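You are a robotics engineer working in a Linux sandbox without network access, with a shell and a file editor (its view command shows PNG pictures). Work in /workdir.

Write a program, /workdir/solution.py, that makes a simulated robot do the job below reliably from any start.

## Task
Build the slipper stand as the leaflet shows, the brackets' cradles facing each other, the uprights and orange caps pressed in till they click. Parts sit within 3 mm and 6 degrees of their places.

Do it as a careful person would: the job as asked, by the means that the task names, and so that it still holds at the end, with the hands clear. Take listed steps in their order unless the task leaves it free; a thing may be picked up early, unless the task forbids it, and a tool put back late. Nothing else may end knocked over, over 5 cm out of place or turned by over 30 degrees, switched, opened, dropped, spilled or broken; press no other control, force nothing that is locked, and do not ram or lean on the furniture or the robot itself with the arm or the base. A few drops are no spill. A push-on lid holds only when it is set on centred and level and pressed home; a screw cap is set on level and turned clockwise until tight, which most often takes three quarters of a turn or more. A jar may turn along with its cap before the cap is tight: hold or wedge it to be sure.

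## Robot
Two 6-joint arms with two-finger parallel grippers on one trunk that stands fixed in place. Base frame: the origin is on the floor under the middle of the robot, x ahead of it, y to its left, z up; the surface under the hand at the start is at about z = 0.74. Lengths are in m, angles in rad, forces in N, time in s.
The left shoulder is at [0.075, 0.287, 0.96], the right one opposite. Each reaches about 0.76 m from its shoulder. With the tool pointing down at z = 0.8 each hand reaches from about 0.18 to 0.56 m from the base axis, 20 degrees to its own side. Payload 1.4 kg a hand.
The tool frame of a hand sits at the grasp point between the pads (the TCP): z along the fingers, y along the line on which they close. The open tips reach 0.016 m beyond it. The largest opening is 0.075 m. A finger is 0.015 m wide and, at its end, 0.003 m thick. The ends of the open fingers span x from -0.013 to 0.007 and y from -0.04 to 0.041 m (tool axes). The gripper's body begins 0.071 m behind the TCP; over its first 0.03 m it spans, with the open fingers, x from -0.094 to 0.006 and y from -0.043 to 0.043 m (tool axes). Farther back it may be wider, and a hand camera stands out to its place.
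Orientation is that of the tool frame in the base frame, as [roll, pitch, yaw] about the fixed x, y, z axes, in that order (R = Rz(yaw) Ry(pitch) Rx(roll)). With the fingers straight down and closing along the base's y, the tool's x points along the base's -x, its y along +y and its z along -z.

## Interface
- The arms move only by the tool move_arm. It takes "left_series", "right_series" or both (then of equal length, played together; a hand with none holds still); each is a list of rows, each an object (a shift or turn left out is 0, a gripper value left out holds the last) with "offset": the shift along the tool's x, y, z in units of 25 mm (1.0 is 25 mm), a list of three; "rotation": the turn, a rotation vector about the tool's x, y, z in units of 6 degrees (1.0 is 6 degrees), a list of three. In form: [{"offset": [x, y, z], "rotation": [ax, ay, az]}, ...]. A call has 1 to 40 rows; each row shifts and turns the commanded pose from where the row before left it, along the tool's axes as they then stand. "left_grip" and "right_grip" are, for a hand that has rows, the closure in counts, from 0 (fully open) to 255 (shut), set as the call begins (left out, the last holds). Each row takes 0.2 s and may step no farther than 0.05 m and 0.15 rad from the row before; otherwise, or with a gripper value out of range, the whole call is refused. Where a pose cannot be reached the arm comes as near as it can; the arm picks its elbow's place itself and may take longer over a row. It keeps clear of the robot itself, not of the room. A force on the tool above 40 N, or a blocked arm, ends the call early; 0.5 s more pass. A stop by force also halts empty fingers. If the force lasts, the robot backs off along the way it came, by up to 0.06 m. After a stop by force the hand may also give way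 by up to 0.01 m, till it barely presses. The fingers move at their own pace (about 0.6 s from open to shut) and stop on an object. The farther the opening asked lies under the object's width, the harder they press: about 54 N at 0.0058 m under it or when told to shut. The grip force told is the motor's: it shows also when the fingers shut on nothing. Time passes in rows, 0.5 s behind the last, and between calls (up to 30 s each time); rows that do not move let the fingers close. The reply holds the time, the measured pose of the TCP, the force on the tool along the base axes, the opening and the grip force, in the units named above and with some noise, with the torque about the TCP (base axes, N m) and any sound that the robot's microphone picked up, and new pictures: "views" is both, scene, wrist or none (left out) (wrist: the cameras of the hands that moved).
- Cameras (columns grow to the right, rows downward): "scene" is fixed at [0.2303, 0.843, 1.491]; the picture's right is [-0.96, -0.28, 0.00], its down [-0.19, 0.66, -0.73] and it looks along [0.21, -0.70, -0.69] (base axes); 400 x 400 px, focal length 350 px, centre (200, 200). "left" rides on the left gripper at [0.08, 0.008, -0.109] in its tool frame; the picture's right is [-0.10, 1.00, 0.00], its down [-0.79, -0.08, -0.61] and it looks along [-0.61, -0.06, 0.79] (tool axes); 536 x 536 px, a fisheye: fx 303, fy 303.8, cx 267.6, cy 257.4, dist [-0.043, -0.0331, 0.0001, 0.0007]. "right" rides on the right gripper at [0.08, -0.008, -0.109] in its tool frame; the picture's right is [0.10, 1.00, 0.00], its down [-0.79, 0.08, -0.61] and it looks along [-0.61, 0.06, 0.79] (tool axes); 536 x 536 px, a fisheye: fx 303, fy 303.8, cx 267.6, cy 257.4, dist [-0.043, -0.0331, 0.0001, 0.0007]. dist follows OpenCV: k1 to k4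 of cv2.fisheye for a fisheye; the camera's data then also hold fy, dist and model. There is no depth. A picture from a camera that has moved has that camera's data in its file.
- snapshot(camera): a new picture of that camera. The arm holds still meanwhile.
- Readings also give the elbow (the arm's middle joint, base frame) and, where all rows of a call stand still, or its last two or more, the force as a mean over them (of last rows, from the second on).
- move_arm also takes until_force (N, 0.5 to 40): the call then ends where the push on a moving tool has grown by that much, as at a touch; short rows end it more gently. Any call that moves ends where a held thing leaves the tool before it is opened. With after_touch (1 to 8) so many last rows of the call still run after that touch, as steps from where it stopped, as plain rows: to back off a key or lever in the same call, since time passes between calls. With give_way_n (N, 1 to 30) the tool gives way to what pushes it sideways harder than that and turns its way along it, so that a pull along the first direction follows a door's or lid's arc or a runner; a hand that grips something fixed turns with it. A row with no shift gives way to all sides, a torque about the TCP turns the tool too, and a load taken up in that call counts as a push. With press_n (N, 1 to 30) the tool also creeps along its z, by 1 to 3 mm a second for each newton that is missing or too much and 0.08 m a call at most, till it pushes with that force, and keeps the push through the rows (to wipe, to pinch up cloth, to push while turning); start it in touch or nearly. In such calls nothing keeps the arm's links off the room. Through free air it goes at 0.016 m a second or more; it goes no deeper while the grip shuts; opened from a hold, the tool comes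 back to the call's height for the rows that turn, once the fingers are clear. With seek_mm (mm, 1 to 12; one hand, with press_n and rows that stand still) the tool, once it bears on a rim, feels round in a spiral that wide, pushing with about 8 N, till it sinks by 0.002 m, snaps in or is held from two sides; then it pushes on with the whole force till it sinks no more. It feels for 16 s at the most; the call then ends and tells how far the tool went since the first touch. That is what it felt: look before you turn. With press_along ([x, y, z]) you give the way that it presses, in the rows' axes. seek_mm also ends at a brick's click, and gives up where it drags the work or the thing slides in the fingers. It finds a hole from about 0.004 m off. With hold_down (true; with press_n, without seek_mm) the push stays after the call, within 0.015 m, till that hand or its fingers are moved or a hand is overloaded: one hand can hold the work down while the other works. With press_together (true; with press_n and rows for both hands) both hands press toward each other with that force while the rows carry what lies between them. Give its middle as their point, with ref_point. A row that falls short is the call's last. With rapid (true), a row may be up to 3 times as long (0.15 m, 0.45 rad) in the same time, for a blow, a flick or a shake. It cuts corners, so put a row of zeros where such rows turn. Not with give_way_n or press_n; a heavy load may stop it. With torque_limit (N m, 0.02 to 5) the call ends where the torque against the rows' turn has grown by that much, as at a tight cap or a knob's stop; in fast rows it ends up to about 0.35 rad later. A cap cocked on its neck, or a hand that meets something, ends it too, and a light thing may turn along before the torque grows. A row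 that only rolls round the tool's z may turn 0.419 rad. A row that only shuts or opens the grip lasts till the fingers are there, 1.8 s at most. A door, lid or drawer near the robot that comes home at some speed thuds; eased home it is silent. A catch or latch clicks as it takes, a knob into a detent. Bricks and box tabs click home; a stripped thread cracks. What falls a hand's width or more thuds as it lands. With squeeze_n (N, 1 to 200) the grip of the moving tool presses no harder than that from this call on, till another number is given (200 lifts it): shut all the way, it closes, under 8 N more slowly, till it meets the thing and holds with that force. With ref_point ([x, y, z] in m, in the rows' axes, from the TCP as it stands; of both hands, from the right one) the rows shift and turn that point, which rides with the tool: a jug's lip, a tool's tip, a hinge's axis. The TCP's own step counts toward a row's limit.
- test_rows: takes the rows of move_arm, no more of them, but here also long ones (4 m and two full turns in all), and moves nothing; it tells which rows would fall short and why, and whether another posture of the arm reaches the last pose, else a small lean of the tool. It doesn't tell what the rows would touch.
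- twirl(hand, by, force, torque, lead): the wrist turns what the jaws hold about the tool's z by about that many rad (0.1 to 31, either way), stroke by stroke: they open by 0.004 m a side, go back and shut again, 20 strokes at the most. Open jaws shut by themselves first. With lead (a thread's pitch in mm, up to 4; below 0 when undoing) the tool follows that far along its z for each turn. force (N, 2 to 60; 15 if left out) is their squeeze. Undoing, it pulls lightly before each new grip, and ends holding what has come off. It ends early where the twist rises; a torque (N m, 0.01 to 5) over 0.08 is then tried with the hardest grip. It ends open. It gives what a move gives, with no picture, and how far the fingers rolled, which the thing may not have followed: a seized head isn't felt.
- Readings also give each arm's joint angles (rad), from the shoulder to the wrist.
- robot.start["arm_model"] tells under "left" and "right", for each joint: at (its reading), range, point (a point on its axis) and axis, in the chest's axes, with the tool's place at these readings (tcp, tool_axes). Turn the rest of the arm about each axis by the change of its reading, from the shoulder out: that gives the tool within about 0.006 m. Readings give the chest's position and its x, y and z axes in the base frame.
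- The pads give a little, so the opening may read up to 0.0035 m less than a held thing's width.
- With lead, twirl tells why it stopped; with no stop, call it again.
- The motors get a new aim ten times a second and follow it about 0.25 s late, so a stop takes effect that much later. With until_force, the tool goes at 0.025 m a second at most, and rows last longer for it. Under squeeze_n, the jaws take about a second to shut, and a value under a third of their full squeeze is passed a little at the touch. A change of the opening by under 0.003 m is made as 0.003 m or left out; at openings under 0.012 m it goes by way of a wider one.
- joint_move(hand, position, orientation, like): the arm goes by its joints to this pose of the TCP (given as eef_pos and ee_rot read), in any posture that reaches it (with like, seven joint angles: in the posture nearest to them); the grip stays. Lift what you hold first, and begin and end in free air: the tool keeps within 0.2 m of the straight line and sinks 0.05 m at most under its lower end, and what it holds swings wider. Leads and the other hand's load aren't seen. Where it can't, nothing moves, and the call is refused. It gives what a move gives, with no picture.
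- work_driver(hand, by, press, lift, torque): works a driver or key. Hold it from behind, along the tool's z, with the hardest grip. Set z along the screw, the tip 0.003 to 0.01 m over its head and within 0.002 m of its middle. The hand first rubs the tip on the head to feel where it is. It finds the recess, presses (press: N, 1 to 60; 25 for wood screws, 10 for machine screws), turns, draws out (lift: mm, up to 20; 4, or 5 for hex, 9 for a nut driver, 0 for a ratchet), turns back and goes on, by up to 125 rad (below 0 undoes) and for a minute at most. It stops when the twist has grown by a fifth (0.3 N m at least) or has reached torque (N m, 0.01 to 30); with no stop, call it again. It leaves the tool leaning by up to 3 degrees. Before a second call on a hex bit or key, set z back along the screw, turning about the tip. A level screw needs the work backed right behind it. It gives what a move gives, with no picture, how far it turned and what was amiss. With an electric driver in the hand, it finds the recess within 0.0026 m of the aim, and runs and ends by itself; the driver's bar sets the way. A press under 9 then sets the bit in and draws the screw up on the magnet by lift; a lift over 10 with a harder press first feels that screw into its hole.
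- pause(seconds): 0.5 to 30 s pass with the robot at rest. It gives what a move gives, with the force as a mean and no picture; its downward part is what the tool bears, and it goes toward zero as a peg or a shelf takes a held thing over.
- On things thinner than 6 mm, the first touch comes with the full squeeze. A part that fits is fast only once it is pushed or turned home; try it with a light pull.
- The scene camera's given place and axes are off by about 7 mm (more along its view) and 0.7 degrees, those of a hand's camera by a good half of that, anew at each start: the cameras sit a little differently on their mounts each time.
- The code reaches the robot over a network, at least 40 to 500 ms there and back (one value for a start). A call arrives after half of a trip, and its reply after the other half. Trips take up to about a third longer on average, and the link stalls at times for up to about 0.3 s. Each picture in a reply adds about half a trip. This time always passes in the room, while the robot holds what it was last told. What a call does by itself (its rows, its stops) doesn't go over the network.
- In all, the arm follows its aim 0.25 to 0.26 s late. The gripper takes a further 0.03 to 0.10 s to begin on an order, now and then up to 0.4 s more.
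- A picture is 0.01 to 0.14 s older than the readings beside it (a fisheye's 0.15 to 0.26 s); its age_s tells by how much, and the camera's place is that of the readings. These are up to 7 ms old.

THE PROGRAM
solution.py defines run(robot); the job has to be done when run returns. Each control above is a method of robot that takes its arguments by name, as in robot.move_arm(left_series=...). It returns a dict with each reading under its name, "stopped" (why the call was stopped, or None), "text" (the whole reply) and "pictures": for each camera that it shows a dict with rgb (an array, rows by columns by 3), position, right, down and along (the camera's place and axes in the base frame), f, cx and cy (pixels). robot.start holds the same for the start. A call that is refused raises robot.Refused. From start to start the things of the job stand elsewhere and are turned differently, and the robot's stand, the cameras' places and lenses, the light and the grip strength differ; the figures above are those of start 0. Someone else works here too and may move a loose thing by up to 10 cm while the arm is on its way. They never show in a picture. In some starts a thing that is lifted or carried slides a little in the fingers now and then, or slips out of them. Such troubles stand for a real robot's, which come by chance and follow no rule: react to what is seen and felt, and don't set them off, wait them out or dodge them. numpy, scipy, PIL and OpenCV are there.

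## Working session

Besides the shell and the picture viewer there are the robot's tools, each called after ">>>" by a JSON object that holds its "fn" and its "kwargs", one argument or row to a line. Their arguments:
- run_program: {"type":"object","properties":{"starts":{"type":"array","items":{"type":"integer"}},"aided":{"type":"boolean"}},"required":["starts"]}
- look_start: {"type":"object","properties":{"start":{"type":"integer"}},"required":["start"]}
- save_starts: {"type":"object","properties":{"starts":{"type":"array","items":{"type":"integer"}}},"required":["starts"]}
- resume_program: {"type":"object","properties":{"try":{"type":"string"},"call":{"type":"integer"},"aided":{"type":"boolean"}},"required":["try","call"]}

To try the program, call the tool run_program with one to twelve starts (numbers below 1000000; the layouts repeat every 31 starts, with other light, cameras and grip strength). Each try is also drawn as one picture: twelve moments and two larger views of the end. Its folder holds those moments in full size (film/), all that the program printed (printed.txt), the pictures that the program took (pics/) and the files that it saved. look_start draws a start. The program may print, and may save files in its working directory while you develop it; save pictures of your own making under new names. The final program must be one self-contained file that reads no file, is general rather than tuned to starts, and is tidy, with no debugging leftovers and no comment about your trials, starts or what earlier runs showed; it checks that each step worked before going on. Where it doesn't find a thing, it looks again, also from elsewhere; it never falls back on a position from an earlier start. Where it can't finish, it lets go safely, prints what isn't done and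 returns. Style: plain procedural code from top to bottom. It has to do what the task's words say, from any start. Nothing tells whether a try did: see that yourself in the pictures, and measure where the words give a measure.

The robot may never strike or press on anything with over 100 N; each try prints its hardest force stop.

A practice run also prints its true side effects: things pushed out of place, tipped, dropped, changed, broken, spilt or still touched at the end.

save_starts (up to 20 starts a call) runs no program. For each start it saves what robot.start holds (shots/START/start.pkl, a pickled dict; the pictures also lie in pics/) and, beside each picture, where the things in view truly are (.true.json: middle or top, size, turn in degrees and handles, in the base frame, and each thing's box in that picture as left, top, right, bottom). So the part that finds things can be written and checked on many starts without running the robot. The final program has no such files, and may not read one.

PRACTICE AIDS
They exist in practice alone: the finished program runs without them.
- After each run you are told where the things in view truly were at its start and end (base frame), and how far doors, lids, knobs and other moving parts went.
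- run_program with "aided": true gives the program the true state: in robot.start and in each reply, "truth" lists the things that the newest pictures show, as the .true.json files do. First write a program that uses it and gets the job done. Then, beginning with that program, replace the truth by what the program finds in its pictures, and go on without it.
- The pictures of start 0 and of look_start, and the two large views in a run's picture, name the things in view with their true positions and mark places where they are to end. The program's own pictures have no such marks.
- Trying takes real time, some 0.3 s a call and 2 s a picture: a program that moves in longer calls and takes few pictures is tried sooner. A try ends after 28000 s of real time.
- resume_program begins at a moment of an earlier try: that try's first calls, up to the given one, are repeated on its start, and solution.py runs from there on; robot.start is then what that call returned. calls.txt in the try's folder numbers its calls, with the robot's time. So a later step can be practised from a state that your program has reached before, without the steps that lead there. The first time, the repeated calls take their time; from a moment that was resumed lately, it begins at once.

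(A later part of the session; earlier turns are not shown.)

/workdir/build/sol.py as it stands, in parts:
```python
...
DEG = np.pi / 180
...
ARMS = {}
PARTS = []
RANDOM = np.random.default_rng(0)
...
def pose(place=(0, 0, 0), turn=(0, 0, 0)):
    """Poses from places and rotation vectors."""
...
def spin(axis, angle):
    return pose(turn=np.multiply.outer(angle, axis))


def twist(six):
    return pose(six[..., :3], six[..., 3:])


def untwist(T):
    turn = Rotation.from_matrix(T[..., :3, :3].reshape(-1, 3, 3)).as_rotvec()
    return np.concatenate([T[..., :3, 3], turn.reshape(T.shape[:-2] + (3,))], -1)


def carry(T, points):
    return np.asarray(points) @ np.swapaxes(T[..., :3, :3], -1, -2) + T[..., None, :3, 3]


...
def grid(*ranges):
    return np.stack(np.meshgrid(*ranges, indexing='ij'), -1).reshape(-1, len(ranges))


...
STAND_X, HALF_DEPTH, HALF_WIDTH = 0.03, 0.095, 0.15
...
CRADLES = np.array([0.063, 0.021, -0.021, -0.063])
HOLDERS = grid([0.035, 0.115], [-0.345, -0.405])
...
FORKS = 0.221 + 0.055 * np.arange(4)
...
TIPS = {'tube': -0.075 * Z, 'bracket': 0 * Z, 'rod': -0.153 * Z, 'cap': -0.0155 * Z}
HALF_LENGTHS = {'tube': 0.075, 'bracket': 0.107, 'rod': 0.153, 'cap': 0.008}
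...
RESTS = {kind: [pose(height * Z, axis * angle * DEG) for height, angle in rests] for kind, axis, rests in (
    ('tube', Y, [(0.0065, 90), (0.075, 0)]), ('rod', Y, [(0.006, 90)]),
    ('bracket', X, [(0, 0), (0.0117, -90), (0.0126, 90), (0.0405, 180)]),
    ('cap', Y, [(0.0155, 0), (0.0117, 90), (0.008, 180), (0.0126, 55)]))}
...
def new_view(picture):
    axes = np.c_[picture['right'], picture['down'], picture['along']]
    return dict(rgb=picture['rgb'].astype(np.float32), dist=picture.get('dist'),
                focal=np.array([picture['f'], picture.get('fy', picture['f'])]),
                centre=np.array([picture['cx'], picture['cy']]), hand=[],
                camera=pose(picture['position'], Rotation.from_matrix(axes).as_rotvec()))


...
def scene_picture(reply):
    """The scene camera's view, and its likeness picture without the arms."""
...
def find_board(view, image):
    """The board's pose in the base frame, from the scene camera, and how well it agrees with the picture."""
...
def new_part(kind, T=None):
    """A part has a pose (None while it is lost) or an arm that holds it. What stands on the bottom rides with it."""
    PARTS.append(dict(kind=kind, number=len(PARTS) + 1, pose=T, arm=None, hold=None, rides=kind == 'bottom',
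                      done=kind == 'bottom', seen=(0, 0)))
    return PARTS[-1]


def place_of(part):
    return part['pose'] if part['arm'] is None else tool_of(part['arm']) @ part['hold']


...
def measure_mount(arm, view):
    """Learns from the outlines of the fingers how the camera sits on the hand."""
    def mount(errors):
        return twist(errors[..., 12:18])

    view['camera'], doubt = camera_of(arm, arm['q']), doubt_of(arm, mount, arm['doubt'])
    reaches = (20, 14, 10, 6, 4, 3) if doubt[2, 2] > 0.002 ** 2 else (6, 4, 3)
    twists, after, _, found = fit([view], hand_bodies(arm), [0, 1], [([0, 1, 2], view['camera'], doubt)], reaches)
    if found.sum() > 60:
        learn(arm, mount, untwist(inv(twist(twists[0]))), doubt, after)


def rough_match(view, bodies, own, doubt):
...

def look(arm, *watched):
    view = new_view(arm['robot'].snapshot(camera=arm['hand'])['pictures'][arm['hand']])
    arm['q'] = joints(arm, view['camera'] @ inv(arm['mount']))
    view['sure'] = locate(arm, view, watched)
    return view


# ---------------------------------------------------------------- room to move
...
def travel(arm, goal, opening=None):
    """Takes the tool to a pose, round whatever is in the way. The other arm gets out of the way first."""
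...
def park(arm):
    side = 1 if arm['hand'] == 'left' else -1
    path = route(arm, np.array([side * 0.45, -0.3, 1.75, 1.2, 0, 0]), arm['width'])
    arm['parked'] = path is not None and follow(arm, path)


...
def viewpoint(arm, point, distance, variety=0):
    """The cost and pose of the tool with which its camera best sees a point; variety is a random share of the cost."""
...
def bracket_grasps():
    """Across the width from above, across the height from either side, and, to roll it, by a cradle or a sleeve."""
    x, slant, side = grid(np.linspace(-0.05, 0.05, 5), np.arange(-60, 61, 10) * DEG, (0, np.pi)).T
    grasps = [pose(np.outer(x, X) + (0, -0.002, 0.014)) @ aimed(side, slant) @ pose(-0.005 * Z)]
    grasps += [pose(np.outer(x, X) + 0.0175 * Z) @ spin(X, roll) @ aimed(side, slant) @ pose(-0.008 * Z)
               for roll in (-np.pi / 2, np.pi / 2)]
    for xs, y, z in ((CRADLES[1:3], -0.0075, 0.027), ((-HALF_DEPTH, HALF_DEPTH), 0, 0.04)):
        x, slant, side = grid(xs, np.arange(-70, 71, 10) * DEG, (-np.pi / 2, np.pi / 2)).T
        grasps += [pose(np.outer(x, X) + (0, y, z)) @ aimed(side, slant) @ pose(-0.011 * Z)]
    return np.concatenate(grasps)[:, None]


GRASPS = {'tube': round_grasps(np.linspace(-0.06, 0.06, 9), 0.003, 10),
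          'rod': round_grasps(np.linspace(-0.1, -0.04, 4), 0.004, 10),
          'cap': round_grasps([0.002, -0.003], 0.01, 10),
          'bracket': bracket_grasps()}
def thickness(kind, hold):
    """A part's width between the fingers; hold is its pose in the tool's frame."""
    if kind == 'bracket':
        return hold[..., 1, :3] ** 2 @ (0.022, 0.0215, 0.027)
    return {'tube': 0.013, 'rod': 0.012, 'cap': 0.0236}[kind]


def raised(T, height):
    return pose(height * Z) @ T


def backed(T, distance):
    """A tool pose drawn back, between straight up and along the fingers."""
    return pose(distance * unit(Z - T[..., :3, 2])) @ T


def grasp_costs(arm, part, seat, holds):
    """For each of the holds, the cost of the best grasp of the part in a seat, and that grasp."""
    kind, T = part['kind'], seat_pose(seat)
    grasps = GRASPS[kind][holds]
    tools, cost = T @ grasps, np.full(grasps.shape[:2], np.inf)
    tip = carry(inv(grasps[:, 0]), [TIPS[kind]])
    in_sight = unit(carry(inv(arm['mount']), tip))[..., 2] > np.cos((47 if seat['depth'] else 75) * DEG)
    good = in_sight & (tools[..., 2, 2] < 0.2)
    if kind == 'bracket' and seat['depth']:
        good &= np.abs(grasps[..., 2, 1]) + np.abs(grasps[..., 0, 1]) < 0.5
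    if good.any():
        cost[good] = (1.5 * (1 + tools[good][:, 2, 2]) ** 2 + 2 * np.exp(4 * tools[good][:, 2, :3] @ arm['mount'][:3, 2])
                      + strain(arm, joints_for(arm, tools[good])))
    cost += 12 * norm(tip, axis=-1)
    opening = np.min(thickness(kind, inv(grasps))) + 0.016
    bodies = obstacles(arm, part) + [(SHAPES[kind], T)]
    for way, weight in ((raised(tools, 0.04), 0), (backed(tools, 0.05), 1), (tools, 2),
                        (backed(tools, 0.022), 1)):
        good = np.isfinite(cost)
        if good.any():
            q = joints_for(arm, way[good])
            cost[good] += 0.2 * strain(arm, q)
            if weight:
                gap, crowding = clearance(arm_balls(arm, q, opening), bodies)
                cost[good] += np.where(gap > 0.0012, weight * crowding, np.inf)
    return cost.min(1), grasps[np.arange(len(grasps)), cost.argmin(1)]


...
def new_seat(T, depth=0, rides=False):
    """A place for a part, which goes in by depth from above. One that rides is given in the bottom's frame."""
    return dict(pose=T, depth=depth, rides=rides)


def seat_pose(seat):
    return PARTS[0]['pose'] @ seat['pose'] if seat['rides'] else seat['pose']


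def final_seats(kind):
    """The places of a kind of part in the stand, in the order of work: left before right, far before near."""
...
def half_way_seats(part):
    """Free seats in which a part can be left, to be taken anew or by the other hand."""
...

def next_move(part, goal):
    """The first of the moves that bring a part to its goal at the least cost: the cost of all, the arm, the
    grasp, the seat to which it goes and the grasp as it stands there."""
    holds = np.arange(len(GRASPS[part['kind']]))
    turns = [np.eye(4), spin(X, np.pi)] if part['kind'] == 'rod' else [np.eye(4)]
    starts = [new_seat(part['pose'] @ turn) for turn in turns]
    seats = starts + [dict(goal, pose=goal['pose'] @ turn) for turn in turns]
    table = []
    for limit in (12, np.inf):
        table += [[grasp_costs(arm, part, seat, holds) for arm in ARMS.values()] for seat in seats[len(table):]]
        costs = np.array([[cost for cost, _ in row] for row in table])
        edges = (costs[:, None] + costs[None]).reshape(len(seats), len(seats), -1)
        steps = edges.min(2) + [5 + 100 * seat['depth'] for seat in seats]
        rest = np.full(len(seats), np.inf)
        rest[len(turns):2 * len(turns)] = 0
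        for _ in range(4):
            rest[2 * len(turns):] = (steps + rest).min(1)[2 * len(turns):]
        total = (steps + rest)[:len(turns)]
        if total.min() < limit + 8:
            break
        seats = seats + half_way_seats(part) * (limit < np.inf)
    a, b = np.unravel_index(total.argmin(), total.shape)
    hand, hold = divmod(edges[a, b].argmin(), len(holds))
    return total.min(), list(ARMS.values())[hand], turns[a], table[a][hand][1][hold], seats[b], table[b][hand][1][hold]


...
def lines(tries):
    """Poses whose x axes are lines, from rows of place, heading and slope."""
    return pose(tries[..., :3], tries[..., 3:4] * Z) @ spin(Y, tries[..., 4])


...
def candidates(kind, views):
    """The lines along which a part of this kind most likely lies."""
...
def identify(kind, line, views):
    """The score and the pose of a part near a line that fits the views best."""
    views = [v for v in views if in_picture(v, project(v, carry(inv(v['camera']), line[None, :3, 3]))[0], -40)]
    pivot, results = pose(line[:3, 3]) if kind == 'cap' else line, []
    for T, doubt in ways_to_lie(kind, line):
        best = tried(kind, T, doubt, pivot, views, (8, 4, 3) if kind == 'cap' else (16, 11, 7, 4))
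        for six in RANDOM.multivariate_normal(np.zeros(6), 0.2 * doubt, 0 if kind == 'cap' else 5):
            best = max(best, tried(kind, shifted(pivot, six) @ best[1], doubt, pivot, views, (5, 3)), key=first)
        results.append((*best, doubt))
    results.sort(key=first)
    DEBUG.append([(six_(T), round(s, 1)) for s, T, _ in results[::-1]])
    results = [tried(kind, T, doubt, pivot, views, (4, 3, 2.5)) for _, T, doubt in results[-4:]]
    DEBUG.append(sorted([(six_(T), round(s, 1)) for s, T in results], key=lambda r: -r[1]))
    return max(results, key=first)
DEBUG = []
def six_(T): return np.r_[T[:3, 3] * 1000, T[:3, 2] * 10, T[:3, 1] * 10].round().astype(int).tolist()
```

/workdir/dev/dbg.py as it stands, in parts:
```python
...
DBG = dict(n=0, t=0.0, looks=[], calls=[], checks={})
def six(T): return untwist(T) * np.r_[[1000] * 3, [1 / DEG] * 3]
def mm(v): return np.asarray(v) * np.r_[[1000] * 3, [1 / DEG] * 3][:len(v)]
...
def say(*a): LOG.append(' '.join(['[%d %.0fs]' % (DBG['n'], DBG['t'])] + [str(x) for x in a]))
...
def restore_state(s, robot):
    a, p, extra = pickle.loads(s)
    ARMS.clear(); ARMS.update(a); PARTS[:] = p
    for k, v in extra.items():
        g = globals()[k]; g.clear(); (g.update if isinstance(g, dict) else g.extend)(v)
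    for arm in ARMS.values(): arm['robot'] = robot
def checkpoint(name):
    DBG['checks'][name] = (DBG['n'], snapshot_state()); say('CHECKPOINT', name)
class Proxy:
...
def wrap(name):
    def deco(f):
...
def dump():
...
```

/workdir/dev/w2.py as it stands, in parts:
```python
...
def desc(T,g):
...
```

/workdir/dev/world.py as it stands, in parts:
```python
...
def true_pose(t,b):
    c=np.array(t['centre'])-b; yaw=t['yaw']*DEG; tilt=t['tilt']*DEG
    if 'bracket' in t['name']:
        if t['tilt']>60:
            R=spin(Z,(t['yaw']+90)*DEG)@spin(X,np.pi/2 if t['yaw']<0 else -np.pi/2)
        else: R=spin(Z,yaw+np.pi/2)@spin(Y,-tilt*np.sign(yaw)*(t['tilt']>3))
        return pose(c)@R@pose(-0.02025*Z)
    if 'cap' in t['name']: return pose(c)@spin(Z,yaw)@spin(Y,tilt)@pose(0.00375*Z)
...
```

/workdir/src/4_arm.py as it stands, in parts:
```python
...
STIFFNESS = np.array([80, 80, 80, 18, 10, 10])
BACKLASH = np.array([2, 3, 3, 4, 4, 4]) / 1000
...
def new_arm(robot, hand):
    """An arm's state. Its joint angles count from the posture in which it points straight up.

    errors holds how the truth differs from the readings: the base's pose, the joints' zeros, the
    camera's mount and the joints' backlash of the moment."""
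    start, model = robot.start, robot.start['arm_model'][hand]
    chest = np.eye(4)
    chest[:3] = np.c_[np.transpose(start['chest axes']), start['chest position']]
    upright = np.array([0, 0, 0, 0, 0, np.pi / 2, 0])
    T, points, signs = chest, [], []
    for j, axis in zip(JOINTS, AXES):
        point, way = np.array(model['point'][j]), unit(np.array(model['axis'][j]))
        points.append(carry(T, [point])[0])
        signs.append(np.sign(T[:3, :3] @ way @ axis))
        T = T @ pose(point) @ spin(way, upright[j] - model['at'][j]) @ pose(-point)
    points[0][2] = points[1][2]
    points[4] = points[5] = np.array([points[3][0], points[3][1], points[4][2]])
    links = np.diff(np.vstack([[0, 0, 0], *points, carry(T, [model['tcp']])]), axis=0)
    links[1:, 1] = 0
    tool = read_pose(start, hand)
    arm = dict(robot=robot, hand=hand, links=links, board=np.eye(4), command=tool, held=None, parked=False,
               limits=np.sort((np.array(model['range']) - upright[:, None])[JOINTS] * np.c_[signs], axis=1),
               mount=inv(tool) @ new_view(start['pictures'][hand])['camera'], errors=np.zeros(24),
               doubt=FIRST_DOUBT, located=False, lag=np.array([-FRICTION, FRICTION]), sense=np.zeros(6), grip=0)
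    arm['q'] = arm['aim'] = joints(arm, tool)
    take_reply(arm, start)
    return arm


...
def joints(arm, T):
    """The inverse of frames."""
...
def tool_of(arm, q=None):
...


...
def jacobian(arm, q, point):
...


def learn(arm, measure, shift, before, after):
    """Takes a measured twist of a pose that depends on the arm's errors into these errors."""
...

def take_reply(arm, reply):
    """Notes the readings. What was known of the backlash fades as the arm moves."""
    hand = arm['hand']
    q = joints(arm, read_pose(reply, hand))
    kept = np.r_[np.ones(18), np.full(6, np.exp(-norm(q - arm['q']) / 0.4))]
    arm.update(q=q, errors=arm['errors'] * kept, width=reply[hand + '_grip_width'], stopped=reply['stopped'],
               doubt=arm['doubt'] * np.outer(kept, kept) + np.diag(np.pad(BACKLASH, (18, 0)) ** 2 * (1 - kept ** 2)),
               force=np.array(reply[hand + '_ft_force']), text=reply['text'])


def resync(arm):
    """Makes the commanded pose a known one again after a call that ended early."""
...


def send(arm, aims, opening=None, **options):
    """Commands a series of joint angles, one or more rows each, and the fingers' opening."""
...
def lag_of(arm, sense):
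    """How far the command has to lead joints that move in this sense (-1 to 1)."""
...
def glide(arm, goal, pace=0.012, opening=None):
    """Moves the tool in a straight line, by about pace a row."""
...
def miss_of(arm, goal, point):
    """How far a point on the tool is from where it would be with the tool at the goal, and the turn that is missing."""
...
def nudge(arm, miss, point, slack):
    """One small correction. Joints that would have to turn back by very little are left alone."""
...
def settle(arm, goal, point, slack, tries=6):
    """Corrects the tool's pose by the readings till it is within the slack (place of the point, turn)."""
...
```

```bash
cd /workdir && python - <<'EOF'
s=open('src/7_search.py').read()
s=s.replace("0.2 * doubt, 0 if","0.5 * doubt, 0 if")
a=s.index('DEBUG = []')
s=s[:a]+'''

def view_of(point, distance, variety=0):
    """A picture of a point, as a list of one or none, by the hand that is better placed for it."""
    for more in (0, 2):
        ways = [(*viewpoint(arm, point, distance, variety + more), arm) for arm in ARMS.values() if arm['held'] is None]
        cost, T, arm = min(ways, key=lambda way: way[0] + 0.5 * way[2]['parked'])
        if np.isfinite(cost) and travel(arm, T, 0.03):
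            view = look(arm)
            if view['sure']:
                return [view]
    return []


def lose(part):
    part.update(last=place_of(part)[:3, 3] * (1, 1, 0), pose=None, arm=None, done=False, rides=False, views=[])


def pick_out(views):
    """Finds what it can of the lost parts in the views."""
    for kind in LEAST_SCORE:
        lost = [p for p in PARTS if p['kind'] == kind and p['pose'] is None]
        for part in lost:
            results = []
            for line in candidates(kind, views):
                results.append(identify(kind, line, views))
                if results[-1][0] > 3 * LEAST_SCORE[kind]:
                    break
            score, T = max(results, key=first, default=(0, None))
            if score < LEAST_SCORE[kind]:
                break
            part.update(pose=T, views=views, fresh=False)


def search(part):
    """Looks for a lost part: round where it last was, then all over the board and the table."""
    last, views = np.clip(part['last'], (-0.1, -0.4, 0), (0.1, 0.38, 0)), []
    points = grid((-0.08, 0.09), np.linspace(-0.42, 0.38, 6), [0])
    for point in [last + 0.05 * Y, last - 0.05 * Y, *points[np.argsort(norm(points - last, axis=1))]]:
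        views += view_of(point, 0.28, 1)
        if len(views) > 1:
            pick_out(sorted(views, key=lambda view: norm(view['camera'][:2, 3] - point[:2]))[:3])
        if part['pose'] is not None:
            return True
    return False


def inspect(part):
    """Makes sure from near by how a part lies."""
    kind, T = part['kind'], part['pose']
    middle = carry(T, [0.019 * Z * (kind == 'bracket')])[0]
    long = (T @ inv(RESTS[kind][0]))[:3, 0]
    line = lines(np.r_[middle, np.arctan2(long[1], long[0]), -np.arcsin(long[2])])
    reach = 0.5 * HALF_LENGTHS[kind] * long + 0.02 * RANDOM.normal(size=3) * (1, 1, 0)
    views = [v for side in (-1, 1) for v in view_of(middle + side * reach, 0.17 if kind == 'cap' else 0.22, 1.5)]
    part['pose'] = None
    score, part['pose'] = identify(kind, line, views) if views else (0, T)
    part['fresh'] = True
    if score < LEAST_SCORE[kind]:
        lose(part)
        pick_out(views)


LEAST_SCORE = {'cap': 6, 'bracket': 25, 'rod': 20, 'tube': 12}
DEBUG = []
def six_(T): return np.r_[T[:3, 3] * 1000, T[:3, 2] * 10, T[:3, 1] * 10].round().astype(int).tolist()
'''
s=s.replace("results[-4:]]\n    DEBUG.append(sorted([(six_(T), round(s, 1)) for s, T in results], key=lambda r: -r[1]))\n    return max(results, key=first)\n\n\n\n","results[-4:]]\n    DEBUG.append(sorted([(six_(T), round(s, 1)) for s, T in results], key=lambda r: -r[1]))\n    return max(results, key=first)\n\n\n")
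s=s.replace(", views=[])",")").replace("part.update(pose=T, views=views, fresh=False)","part.update(pose=T, fresh=False)")
open('src/7_search.py','w').write(s)

s=open('src/5_look.py').read()
s=s.replace("done=kind == 'bottom', seen=(0, 0)))","done=kind == 'bottom', seen=(0, 0), fresh=T is not None, last=np.array([0, -0.33, 0])))")
s=s.replace('''def look(arm, *watched):
    view = new_view(arm['robot'].snapshot(camera=arm['hand'])['pictures'][arm['hand']])
    arm['q'] = joints(arm, view['camera'] @ inv(arm['mount']))
''','''def look(arm, *watched):
    view = new_view(arm['robot'].snapshot(camera=arm['hand'])['pictures'][arm['hand']])
    arm['q'] = joints(arm, view['camera'] @ inv(arm['mount']))
    arm['doubt'] = arm['doubt'] + np.diag(np.pad(BACKLASH, (18, 0)) ** 2 / 4)
    if arm['held'] is None and arm['mount_checks'] < 3 and arm['width'] < 0.04:
        measure_mount(arm, view)
''')
s=s.replace("""        learn(arm, mount, untwist(inv(twist(twists[0]))), doubt, after)
""","""        learn(arm, mount, untwist(inv(twist(twists[0]))), doubt, after)
        arm['mount_checks'] += 1
""")
open('src/5_look.py','w').write(s)
s=open('src/4_arm.py').read()
s=s.replace("sense=np.zeros(6), grip=0)","sense=np.zeros(6), grip=0,\n               mount_checks=0)")
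open('src/4_arm.py','w').write(s)

s=open('src/6_plan.py').read()
s=s.replace("np.arange(-70, 71, 10) * DEG, (-np.pi / 2, np.pi / 2)).T","np.arange(-130, 131, 10) * DEG, (-np.pi / 2, np.pi / 2)).T").replace("(CRADLES[1:3], -0.0075, 0.027)","(CRADLES[1:3], -0.0075, 0.029)")
a=s.index('def next_move')
s=s[:a]+'''def next_move(part, goal, half_way):
    """The first of the moves that take a part to its goal most easily, straight or by the half-way seats."""
    turns = [np.eye(4), spin(X, np.pi)] if part['kind'] == 'rod' else [np.eye(4)]
    seats = [new_seat(part['pose'] @ turn) for turn in turns]
    seats += [dict(goal, pose=goal['pose'] @ turn, final=True) for turn in turns] + half_way
    table = [[grasp_costs(arm, part, seat) for arm in ARMS.values()] for seat in seats]
    costs = np.array([[cost for cost, _ in row] for row in table], np.float32).reshape(len(seats), -1)
    steps = np.array([(row + costs).min(1) for row in costs]) + [5 + 100 * seat['depth'] for seat in seats]
    rest = np.array([0 if seat['final'] else np.inf for seat in seats])
    for _ in range(4):
        rest[2 * len(turns):] = (steps + rest).min(1)[2 * len(turns):]
    total = (steps + rest)[:len(turns)]
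    a, b = np.unravel_index(total.argmin(), total.shape)
    hand, hold = divmod((costs[a] + costs[b]).argmin(), len(GRASPS[part['kind']]))
    grasp, there = table[a][hand][1][hold], table[b][hand][1][hold]
    return dict(cost=total.min(), part=part, arm=list(ARMS.values())[hand], grasp=turns[a] @ grasp,
                seat=dict(seats[b], pose=seats[b]['pose'] @ there @ inv(turns[a] @ grasp)))


def best_move(parts, goal):
    """The next move towards filling a seat with one of the parts; its cost is infinite if there is none."""
    moves = sorted((next_move(part, goal, []) for part in parts), key=lambda move: move['cost'])
    best = moves[0]
    for move in sorted(moves, key=lambda move: -move['part']['pose'][2, 2]):
        if best['cost'] > (22 if move is moves[0] else 30):
            best = min(best, next_move(move['part'], goal, half_way_seats(move['part'])), key=lambda m: m['cost'])
    return best
'''
s=s.replace("return dict(pose=T, depth=depth, rides=rides)","return dict(pose=T, depth=depth, rides=rides, final=False)")
s=s.replace('''def grasp_costs(arm, part, seat, holds):
    """For each of the holds, the cost''','''def grasp_costs(arm, part, seat):
    """For each way of holding it, the cost''').replace("grasps = GRASPS[kind][holds]","grasps = GRASPS[kind]")
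open('src/6_plan.py','w').write(s)

open('src/8_handle.py','w').write('''

# ---------------------------------------------------------------- handling

SLACKS = {kind: np.r_[np.array(place) / 1000, np.array(turn) * DEG] for kind, place, turn in (
    ('tube', (0.5, 0.5, 1.5), (1, 1, 4)), ('bracket', (0.5, 0.5, 1.5), (1, 0.5, 0.25)),
    ('rod', (1, 0.6, 1.5), (0.4, 4, 0.4)), ('cap', (0.5, 0.5, 1.5), (2, 2, 5)), ('hand', (1, 1, 1), (1.5, 1.5, 2)))}


def is_missing(part):
    count, found = part['seen']
    return count > 12 and found < 0.4 * count


def is_held(arm):
    """Whether the part is still between the fingers; if not, it is lost."""
    part = arm['held']
    if part is not None and arm['width'] < 0.004:
        lose(part)
        arm['held'] = None
    return arm['held'] is not None


def withdraw(arm, opening):
    send(arm, [arm['aim']] * 3, opening)
    return glide(arm, backed(tool_of(arm), 0.05))


def pick(arm, part, grasp):
    """Takes a part and lifts it; says whether the hand has it."""
    width, origin = float(thickness(part['kind'], inv(grasp))), np.zeros(3)
    if not travel(arm, backed(part['pose'] @ grasp, 0.05), width + 0.016):
        return False
    for distance in (0.022, 0.008):
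        if not look(arm, part)['sure']:
            return False
        if is_missing(part):
            lose(part)
            return False
        glide(arm, backed(part['pose'] @ grasp, distance))
    settle(arm, backed(part['pose'] @ grasp, 0.006), origin, 2 * SLACKS['hand'])
    settle(arm, part['pose'] @ grasp, origin, SLACKS['hand'])
    offset = untwist(inv(tool_of(arm)) @ part['pose'] @ grasp) * (1, 0, 1, 0, 1, 0)
    send(arm, [arm['aim']] * 4, 0)
    if abs(arm['width'] + 0.001 - width) > 0.004:
        withdraw(arm, width + 0.016)
        part['fresh'] = False
        return False
    part.update(arm=arm, hold=twist(offset) @ inv(grasp), rides=False)
    arm['held'] = part
    glide(arm, raised(tool_of(arm), 0.04), 0.008)
    return is_held(arm)


def lower(arm, goal, tip, slack, depth):
    """Goes down to just past the goal in small steps, till the part is held up. In a hole it lets that guide it."""
    stalls = 0
    for _ in range(20):
        miss = miss_of(arm, goal, tip)
        if miss[2] > 0.0015 or stalls == 2:
            break
        step = miss * np.r_[[depth + miss[2] < 0.005] * 2, 1, 1, 1, 1]
        step[2] = -0.004
        if not nudge(arm, step, tip, slack):
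            resync(arm)
            break
        stalls = stalls + 1 if miss_of(arm, goal, tip)[2] < miss[2] + 0.0012 else 0


def push(arm, force, point):
    """Bears down at a point on the tool, by commanding each joint as far on as it will give under that force."""
    give = jacobian(arm, arm['q'], carry(tool_of(arm), [point])[0])[2] * -force / STIFFNESS
    arm['sense'] = np.clip(give / 0.01, -1, 1)
    if not send(arm, np.linspace(arm['aim'], arm['q'] + give + lag_of(arm, arm['sense']), 3)[1:]):
        resync(arm)


def press(arm, point, most):
    """Presses harder and harder till there is a click, and relaxes; says whether it clicked."""
    arm['heard'] = ''
    for force in range(6, most + 1, 3):
        push(arm, force, point)
        if 'snap' in arm['heard']:
            break
    push(arm, 0, point)
    return 'snap' in arm['heard']


def put(arm, part, seat):
    """Takes the held part to a seat and lowers it in; says whether it went in."""
    kind, depth = part['kind'], seat['depth']
    slack = SLACKS[kind] if depth else 2 * SLACKS['hand']

    def goal(height):
        return raised(seat_pose(seat), height) @ inv(part['hold'])

    def tip():
        return carry(part['hold'], [TIPS[kind]])[0]

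    look(arm)
    for _ in range(2):
        if travel(arm, goal(depth + 0.02)) or not is_held(arm):
            break
    for attempt in range(6):
        for height, loose in ((0.008, 2), (0.003, 1))[:2 if depth else 1]:
            if not is_held(arm):
                return False
            look(arm)
            settle(arm, goal(depth + height), tip(), loose * slack)
        lower(arm, goal(0), tip(), slack, depth)
        if not depth or not is_held(arm):
            return is_held(arm)
        look(arm)
        miss = miss_of(arm, goal(0), tip())
        if -miss[2] < LOOSE_BY[kind] + 0.0025 and norm(miss[:2]) < 0.004:
            return True
        glide(arm, raised(tool_of(arm), depth + 0.008 + miss[2]), 0.006)
    return False


LOOSE_BY = {'tube': 0.005, 'bracket': 0.005, 'rod': 0.001, 'cap': 0.004}


def let_go(arm):
    part = arm['held']
    push(arm, 0, np.zeros(3))
    part.update(pose=place_of(part), arm=None, fresh=True)
    arm['held'] = None
    withdraw(arm, arm['width'] + 0.016)


def make_move(move):
    arm, part, seat = move['arm'], move['part'], move['seat']
    if not pick(arm, part, move['grasp']):
        return
    seated = put(arm, part, seat)
    if seated and seat['final'] and part['kind'] in ('tube', 'cap'):
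        seated = press(arm, carry(part['hold'], [TIPS[part['kind']]])[0], 30)
    if is_held(arm):
        let_go(arm)
        if seated:
            part.update(pose=seat_pose(seat) if seat['final'] else part['pose'], rides=seat['rides'])
        look(arm, part)
        if seated and seat['final']:
            part.update(pose=seat_pose(seat), done=True)


def fill(kind, goal):
    """Brings a part of this kind to a seat of the stand; says whether that worked."""
    parts = [p for p in PARTS if p['kind'] == kind and not p['done']]
    for _ in range(10):
        known = [p for p in parts if p['pose'] is not None]
        if not known:
            if not search(parts[0]):
                return False
            continue
        move = best_move(known, goal)
        if not move['part']['fresh']:
            inspect(move['part'])
        elif np.isfinite(move['cost']):
            make_move(move)
        if any(p['done'] for p in parts):
            return True
    return False


def get_bearings(robot):
    """Finds the board and the parts, and lets each hand learn where it truly is."""
    for hand in ('left', 'right'):
        ARMS[hand] = new_arm(robot, hand)
    new_part('bottom', pose(STAND_X * X))
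    for x, y in HOLDERS:
        new_part('tube', pose((x, y, 0.075)))
    for y in FORKS:
        new_part('rod', pose((0, y, 0.016), Y * np.pi / 2))
    for kind in ['bracket'] * 2 + ['cap'] * 4:
        new_part(kind)
    board, score = find_board(*scene_picture(robot.start))
    for arm in ARMS.values():
        arm['board'] = board
    for arm in ARMS.values():
        park(arm)
    board, score = max((board, score), find_board(*scene_picture(robot.snapshot(camera='scene'))), key=lambda b: b[1])
    for arm in ARMS.values():
        arm['board'] = board
    for point, distance in (((0, 0.22, 0), 0.33), ((0, 0.33, 0), 0.26), ((-0.08, 0.2, 0), 0.22)):
        view_of(np.array(point), distance)
    pick_out([view for point, distance in (((0, -0.2, 0), 0.33), ((-0.08, -0.36, 0), 0.3), ((0.1, -0.33, 0), 0.3))
              for view in view_of(np.array(point), distance)])
''')
s=open('src/4_arm.py').read()
s=s.replace("force=np.array(reply[hand + '_ft_force']), text=reply['text'])","force=np.array(reply[hand + '_ft_force']), text=reply['text'], heard=arm['heard'] + heard_in(reply))")
s=s.replace("mount_checks=0)","mount_checks=0, heard='')")
s=s.replace("def take_reply(arm, reply):","def heard_in(reply):\n    return ' '.join(line for line in reply['text'].splitlines() if 'heard' in line)\n\n\ndef take_reply(arm, reply):")
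open('src/4_arm.py','w').write(s)
EOF
grep -h heard runs/00[78]*/printed.txt | head -3
cat > dev/log.py <<'EOF'
def true_offset(part):
    """estimated minus true centre, mm"""
    if 'board' not in DBG or part['pose'] is None: return ''
    kind = part['kind']; c = carry(place_of(part), [{'bracket': (0, -0.0006, 0.02025), 'cap': (0, 0, -0.00375), 'bottom': (0, 0, 0.023)}.get(kind, (0, 0, 0))])[0]
    L = [t for t in DBG.get('truth', []) if kind in t['name']]
    if not L: return '(unseen)'
    t = min(L, key=lambda t: norm(np.array(t['centre']) - DBG['board'] - c))
    return 'ERR%s@%s y%s t%s' % (mm(c + DBG['board'] - t['centre']), mm(np.array(t['centre']) - DBG['board']).round().astype(int), t['yaw'], t['tilt'])
def name(p): return '%s%d' % (p['kind'], p['number'])
@wrap('look')
def _look(old, arm, *watched):
    v = old(arm, *watched)
    ps = [p for p in PARTS if p['arm'] is arm or any(p is w for w in watched)]
    if ps and 'board' in DBG: say('   truth', *[name(p) + ' ' + true_offset(p) for p in ps], '| stand', true_offset(PARTS[0])[:19])
    return v
@wrap('settle')
def _settle(old, arm, goal, point, slack, **k):
    n = DBG['n']; m = mm(miss_of(arm, goal, point)); r = old(arm, goal, point, slack, **k)
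    say('  settle', m, '->', mm(miss_of(arm, goal, point)), 'n', DBG['n'] - n, r); return r
@wrap('lower')
def _lower(old, arm, goal, tip, slack, depth):
    DBG['trace'] = (goal, tip, []); r = old(arm, goal, tip, slack, depth)
    say('  lower', ' '.join(DBG.pop('trace')[2]), 'end', mm(miss_of(arm, goal, tip)), 'F', arm['force']); return r
@wrap('nudge')
def _nudge(old, arm, miss, point, slack):
    r = old(arm, miss, point, slack)
    if 'trace' in DBG: DBG['trace'][2].append('(%.1f %.1f %.1f)' % tuple(mm(miss_of(arm, *DBG['trace'][:2]))[:3]))
    return r
@wrap('push')
def _push(old, arm, force, point):
    T = tool_of(arm); old(arm, force, point); say('  push', force, 'moved', -mm(miss_of(arm, T, point)), 'F', arm['force'], 'w', arm['width'])
@wrap('travel')
def _travel(old, arm, goal, opening=None):
    t = DBG['t']; r = old(arm, goal, opening)
    say('  travel', arm['hand'], r, '%.0fs' % (DBG['t'] - t), 'miss', mm(miss_of(arm, goal, np.zeros(3)))[:3], 'q', (arm['q'] / DEG).round().astype(int), 'w', arm['width']); return r
@wrap('best_move')
def _best_move(old, parts, goal):
    t = time.process_time(); m = old(parts, goal)
    say('PLAN', name(m['part']), m['arm']['hand'], 'cost %.1f' % m['cost'], 'grasp', six(m['grasp']).round().astype(int), 'to', six(seat_pose(m['seat'])).round().astype(int), 'final' * m['seat']['final'], 'cpu %.0f' % (time.process_time() - t))
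    return m
@wrap('make_move')
def _make_move(old, move):
    checkpoint('move%d' % len(DBG['checks'])); old(move); say('MOVED', name(move['part']), 'done' * move['part']['done'])
for _f in ('pick', 'put', 'press', 'search'):
    def _g(old, *a, _f=_f, **k):
        r = old(*a, **k); say(_f.upper(), r, *(['w', a[0]['width']] if _f == 'pick' else [])); return r
    wrap(_f)(_g)
@wrap('lose')
def _lose(old, part):
    old(part); say('LOST', name(part))
@wrap('pick_out')
def _pick_out(old, views):
    lost = [p for p in PARTS if p['pose'] is None]; t = time.process_time(); old(views)
    say('PICK_OUT', len(views), 'cpu %.0f' % (time.process_time() - t), *['%s %s;' % (name(p), None if p['pose'] is None else six_(p['pose'])) for p in lost])
@wrap('inspect')
def _inspect(old, part):
    old(part); say('INSPECT', name(part), str(DEBUG[-1][:3]).replace('np.float64', ''), true_offset(part))
def begin(robot):
    robot = Proxy(robot)
    if 'STATE' in globals(): restore_state(STATE, robot); return robot
    if 'truth' in robot.start:
        DBG['truth'] = robot.start['truth']
        rod = min((t for t in DBG['truth'] if 'rod' in t['name']), key=lambda t: t['centre'][1])
        DBG['board'] = np.array(rod['centre']) - (0, 0.221, 0.016)
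    get_bearings(robot)
    return robot
EOF
cat > dev/y1.py <<'EOF'
def run(robot):
    try:
        begin(robot)
        for kind in ('tube', 'bracket'):
            for goal in final_seats(kind):
                if any(p['done'] and norm(p['pose'][:3, 3] - seat_pose(goal)[:3, 3]) < 0.01 for p in PARTS): continue
                if DBG['t'] > 700 or not fill(kind, goal): raise Exception('stop')
    except Exception: say(traceback.format_exc()); print(traceback.format_exc()[-300:])
    dump()
EOF
sed -i "s/    return \[(BOARD, np.eye(4))\] + parts//" dev/dbg.py; dev/mk.sh dev/dbg.py dev/log.py dev/y1.py; python -m pyflakes build/sol.py 2>/dev/null | head; cd dev; python - <<'EOF'
s=open('w2.py').read()
a=s.index("            plans=[")
s=s[:a]+'''            txt=''
            for k in range(6):
                m=best_move(loose,goal); p=m['part']; txt+='%.0f:'%m['cost']
                if not np.isfinite(m['cost']): break
                txt+=m['arm']['hand'][0].upper()+desc(p['pose'],m['grasp'])+'-'+desc(seat_pose(m['seat']),m['grasp'])
                p['pose']=seat_pose(m['seat'])
                if m['seat']['final']: break
                txt+='@%s'%(np.round(p['pose'][:3,3]*100).astype(int))
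            p['done']=True; p['pose']=seat_pose(goal); line.append(txt)
        out.append('   %s '%kind+'  '.join(line))
    print(s,b[:2]*1000,'%.0fs'%(time.process_time()-t0)); print('\\n'.join(out),flush=True)
'''
open('w2.py','w').write(s)
s=open('world.py').read()
s=s.replace("R=spin(Z,(t['yaw']+90)*DEG)@spin(X,np.pi/2 if t['yaw']<0 else -np.pi/2)","R=spin(Z,(t['yaw']+90)*DEG)@spin(X,np.pi/2) if t['yaw']<0 else spin(Z,(t['yaw']-90)*DEG)@spin(X,-np.pi/2)")
open('world.py','w').write(s)
EOF
export OMP_NUM_THREADS=1; timeout 550 python w2.py 0 > /tmp/a.txt 2>&1 & timeout 550 python w2.py 1 14 > /tmp/b.txt 2>&1; wait; cat /tmp/a.txt /tmp/b.txt | sed 's/  */ /g'
```

```text
[39 60s] TEXT move_arm heard: thud, thud
[118 176s] TEXT move_arm heard: snap / stops so far: 1, the hardest at 45 N
[125 184s] TEXT move_arm heard: thud / stops so far: 2, the hardest at 45 N
1534 solution.py
0 [420. 160.] 31s
 tube 13:Lp40-p40 15:Lp50-p50 12:Rp30-p30 12:Rp20-p20
 bracket 14:Rp20-p20 59:Rp30-p30@[ 6 -30 1]44:Rp10-p10@[ 3 -27 1]32:Rp50-p40@[ 5 -24 0]14:Lp20-p20
 rod 11:Lp0-p20 11:Lp0-p20 11:Lp0-p20 11:Lp10-p10
 cap 9:Lp30-p30 9:Lp20-p20 26:Rp40-p50@[ -7 -38 1]14:Rp30-p60 30:Rp0-p0@[-14 -12 1]22:Rp50-p40@[ -7 -38 1]11:Lp40-p50
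1 [420. 60.] 9s
 tube 18:Rp60-p60 13:Rp40-p40 12:Rp20-p20 11:Rp20-p20
 bracket 13:Rp10-p10 23:Lp40-p40
 rod 10:Lp0-p20 10:Lp0-p20 11:Lp0-p20 11:Lp10-p20
 cap 9:Lp30-p30 11:Rp40-p40 10:Rp30-p30 9:Rp10-p10
14 [520. 10.] 26s
 tube 24:Rp20-p20@[ -6 -15 10]13:Lp40-p40 13:Rp40-p40 13:Rp40-p40 12:Rp30-p30
 bracket 25:Rp0-p0@[-13 5 0]13:Rp20-p20 26:Rp30-p30@[-14 -7 0]13:Lp20-p20
 rod 11:Lp0-p40 11:Lp0-p30 11:Lp0-p30 11:Lp10-p20
 cap 19:Rp0-p0@[-14 -12 2]12:Lp50-p50 10:Rp5-p50 12:Rp50-p50 21:Rp13-p10@[-12 -4 1]11:Rp40-p50
```

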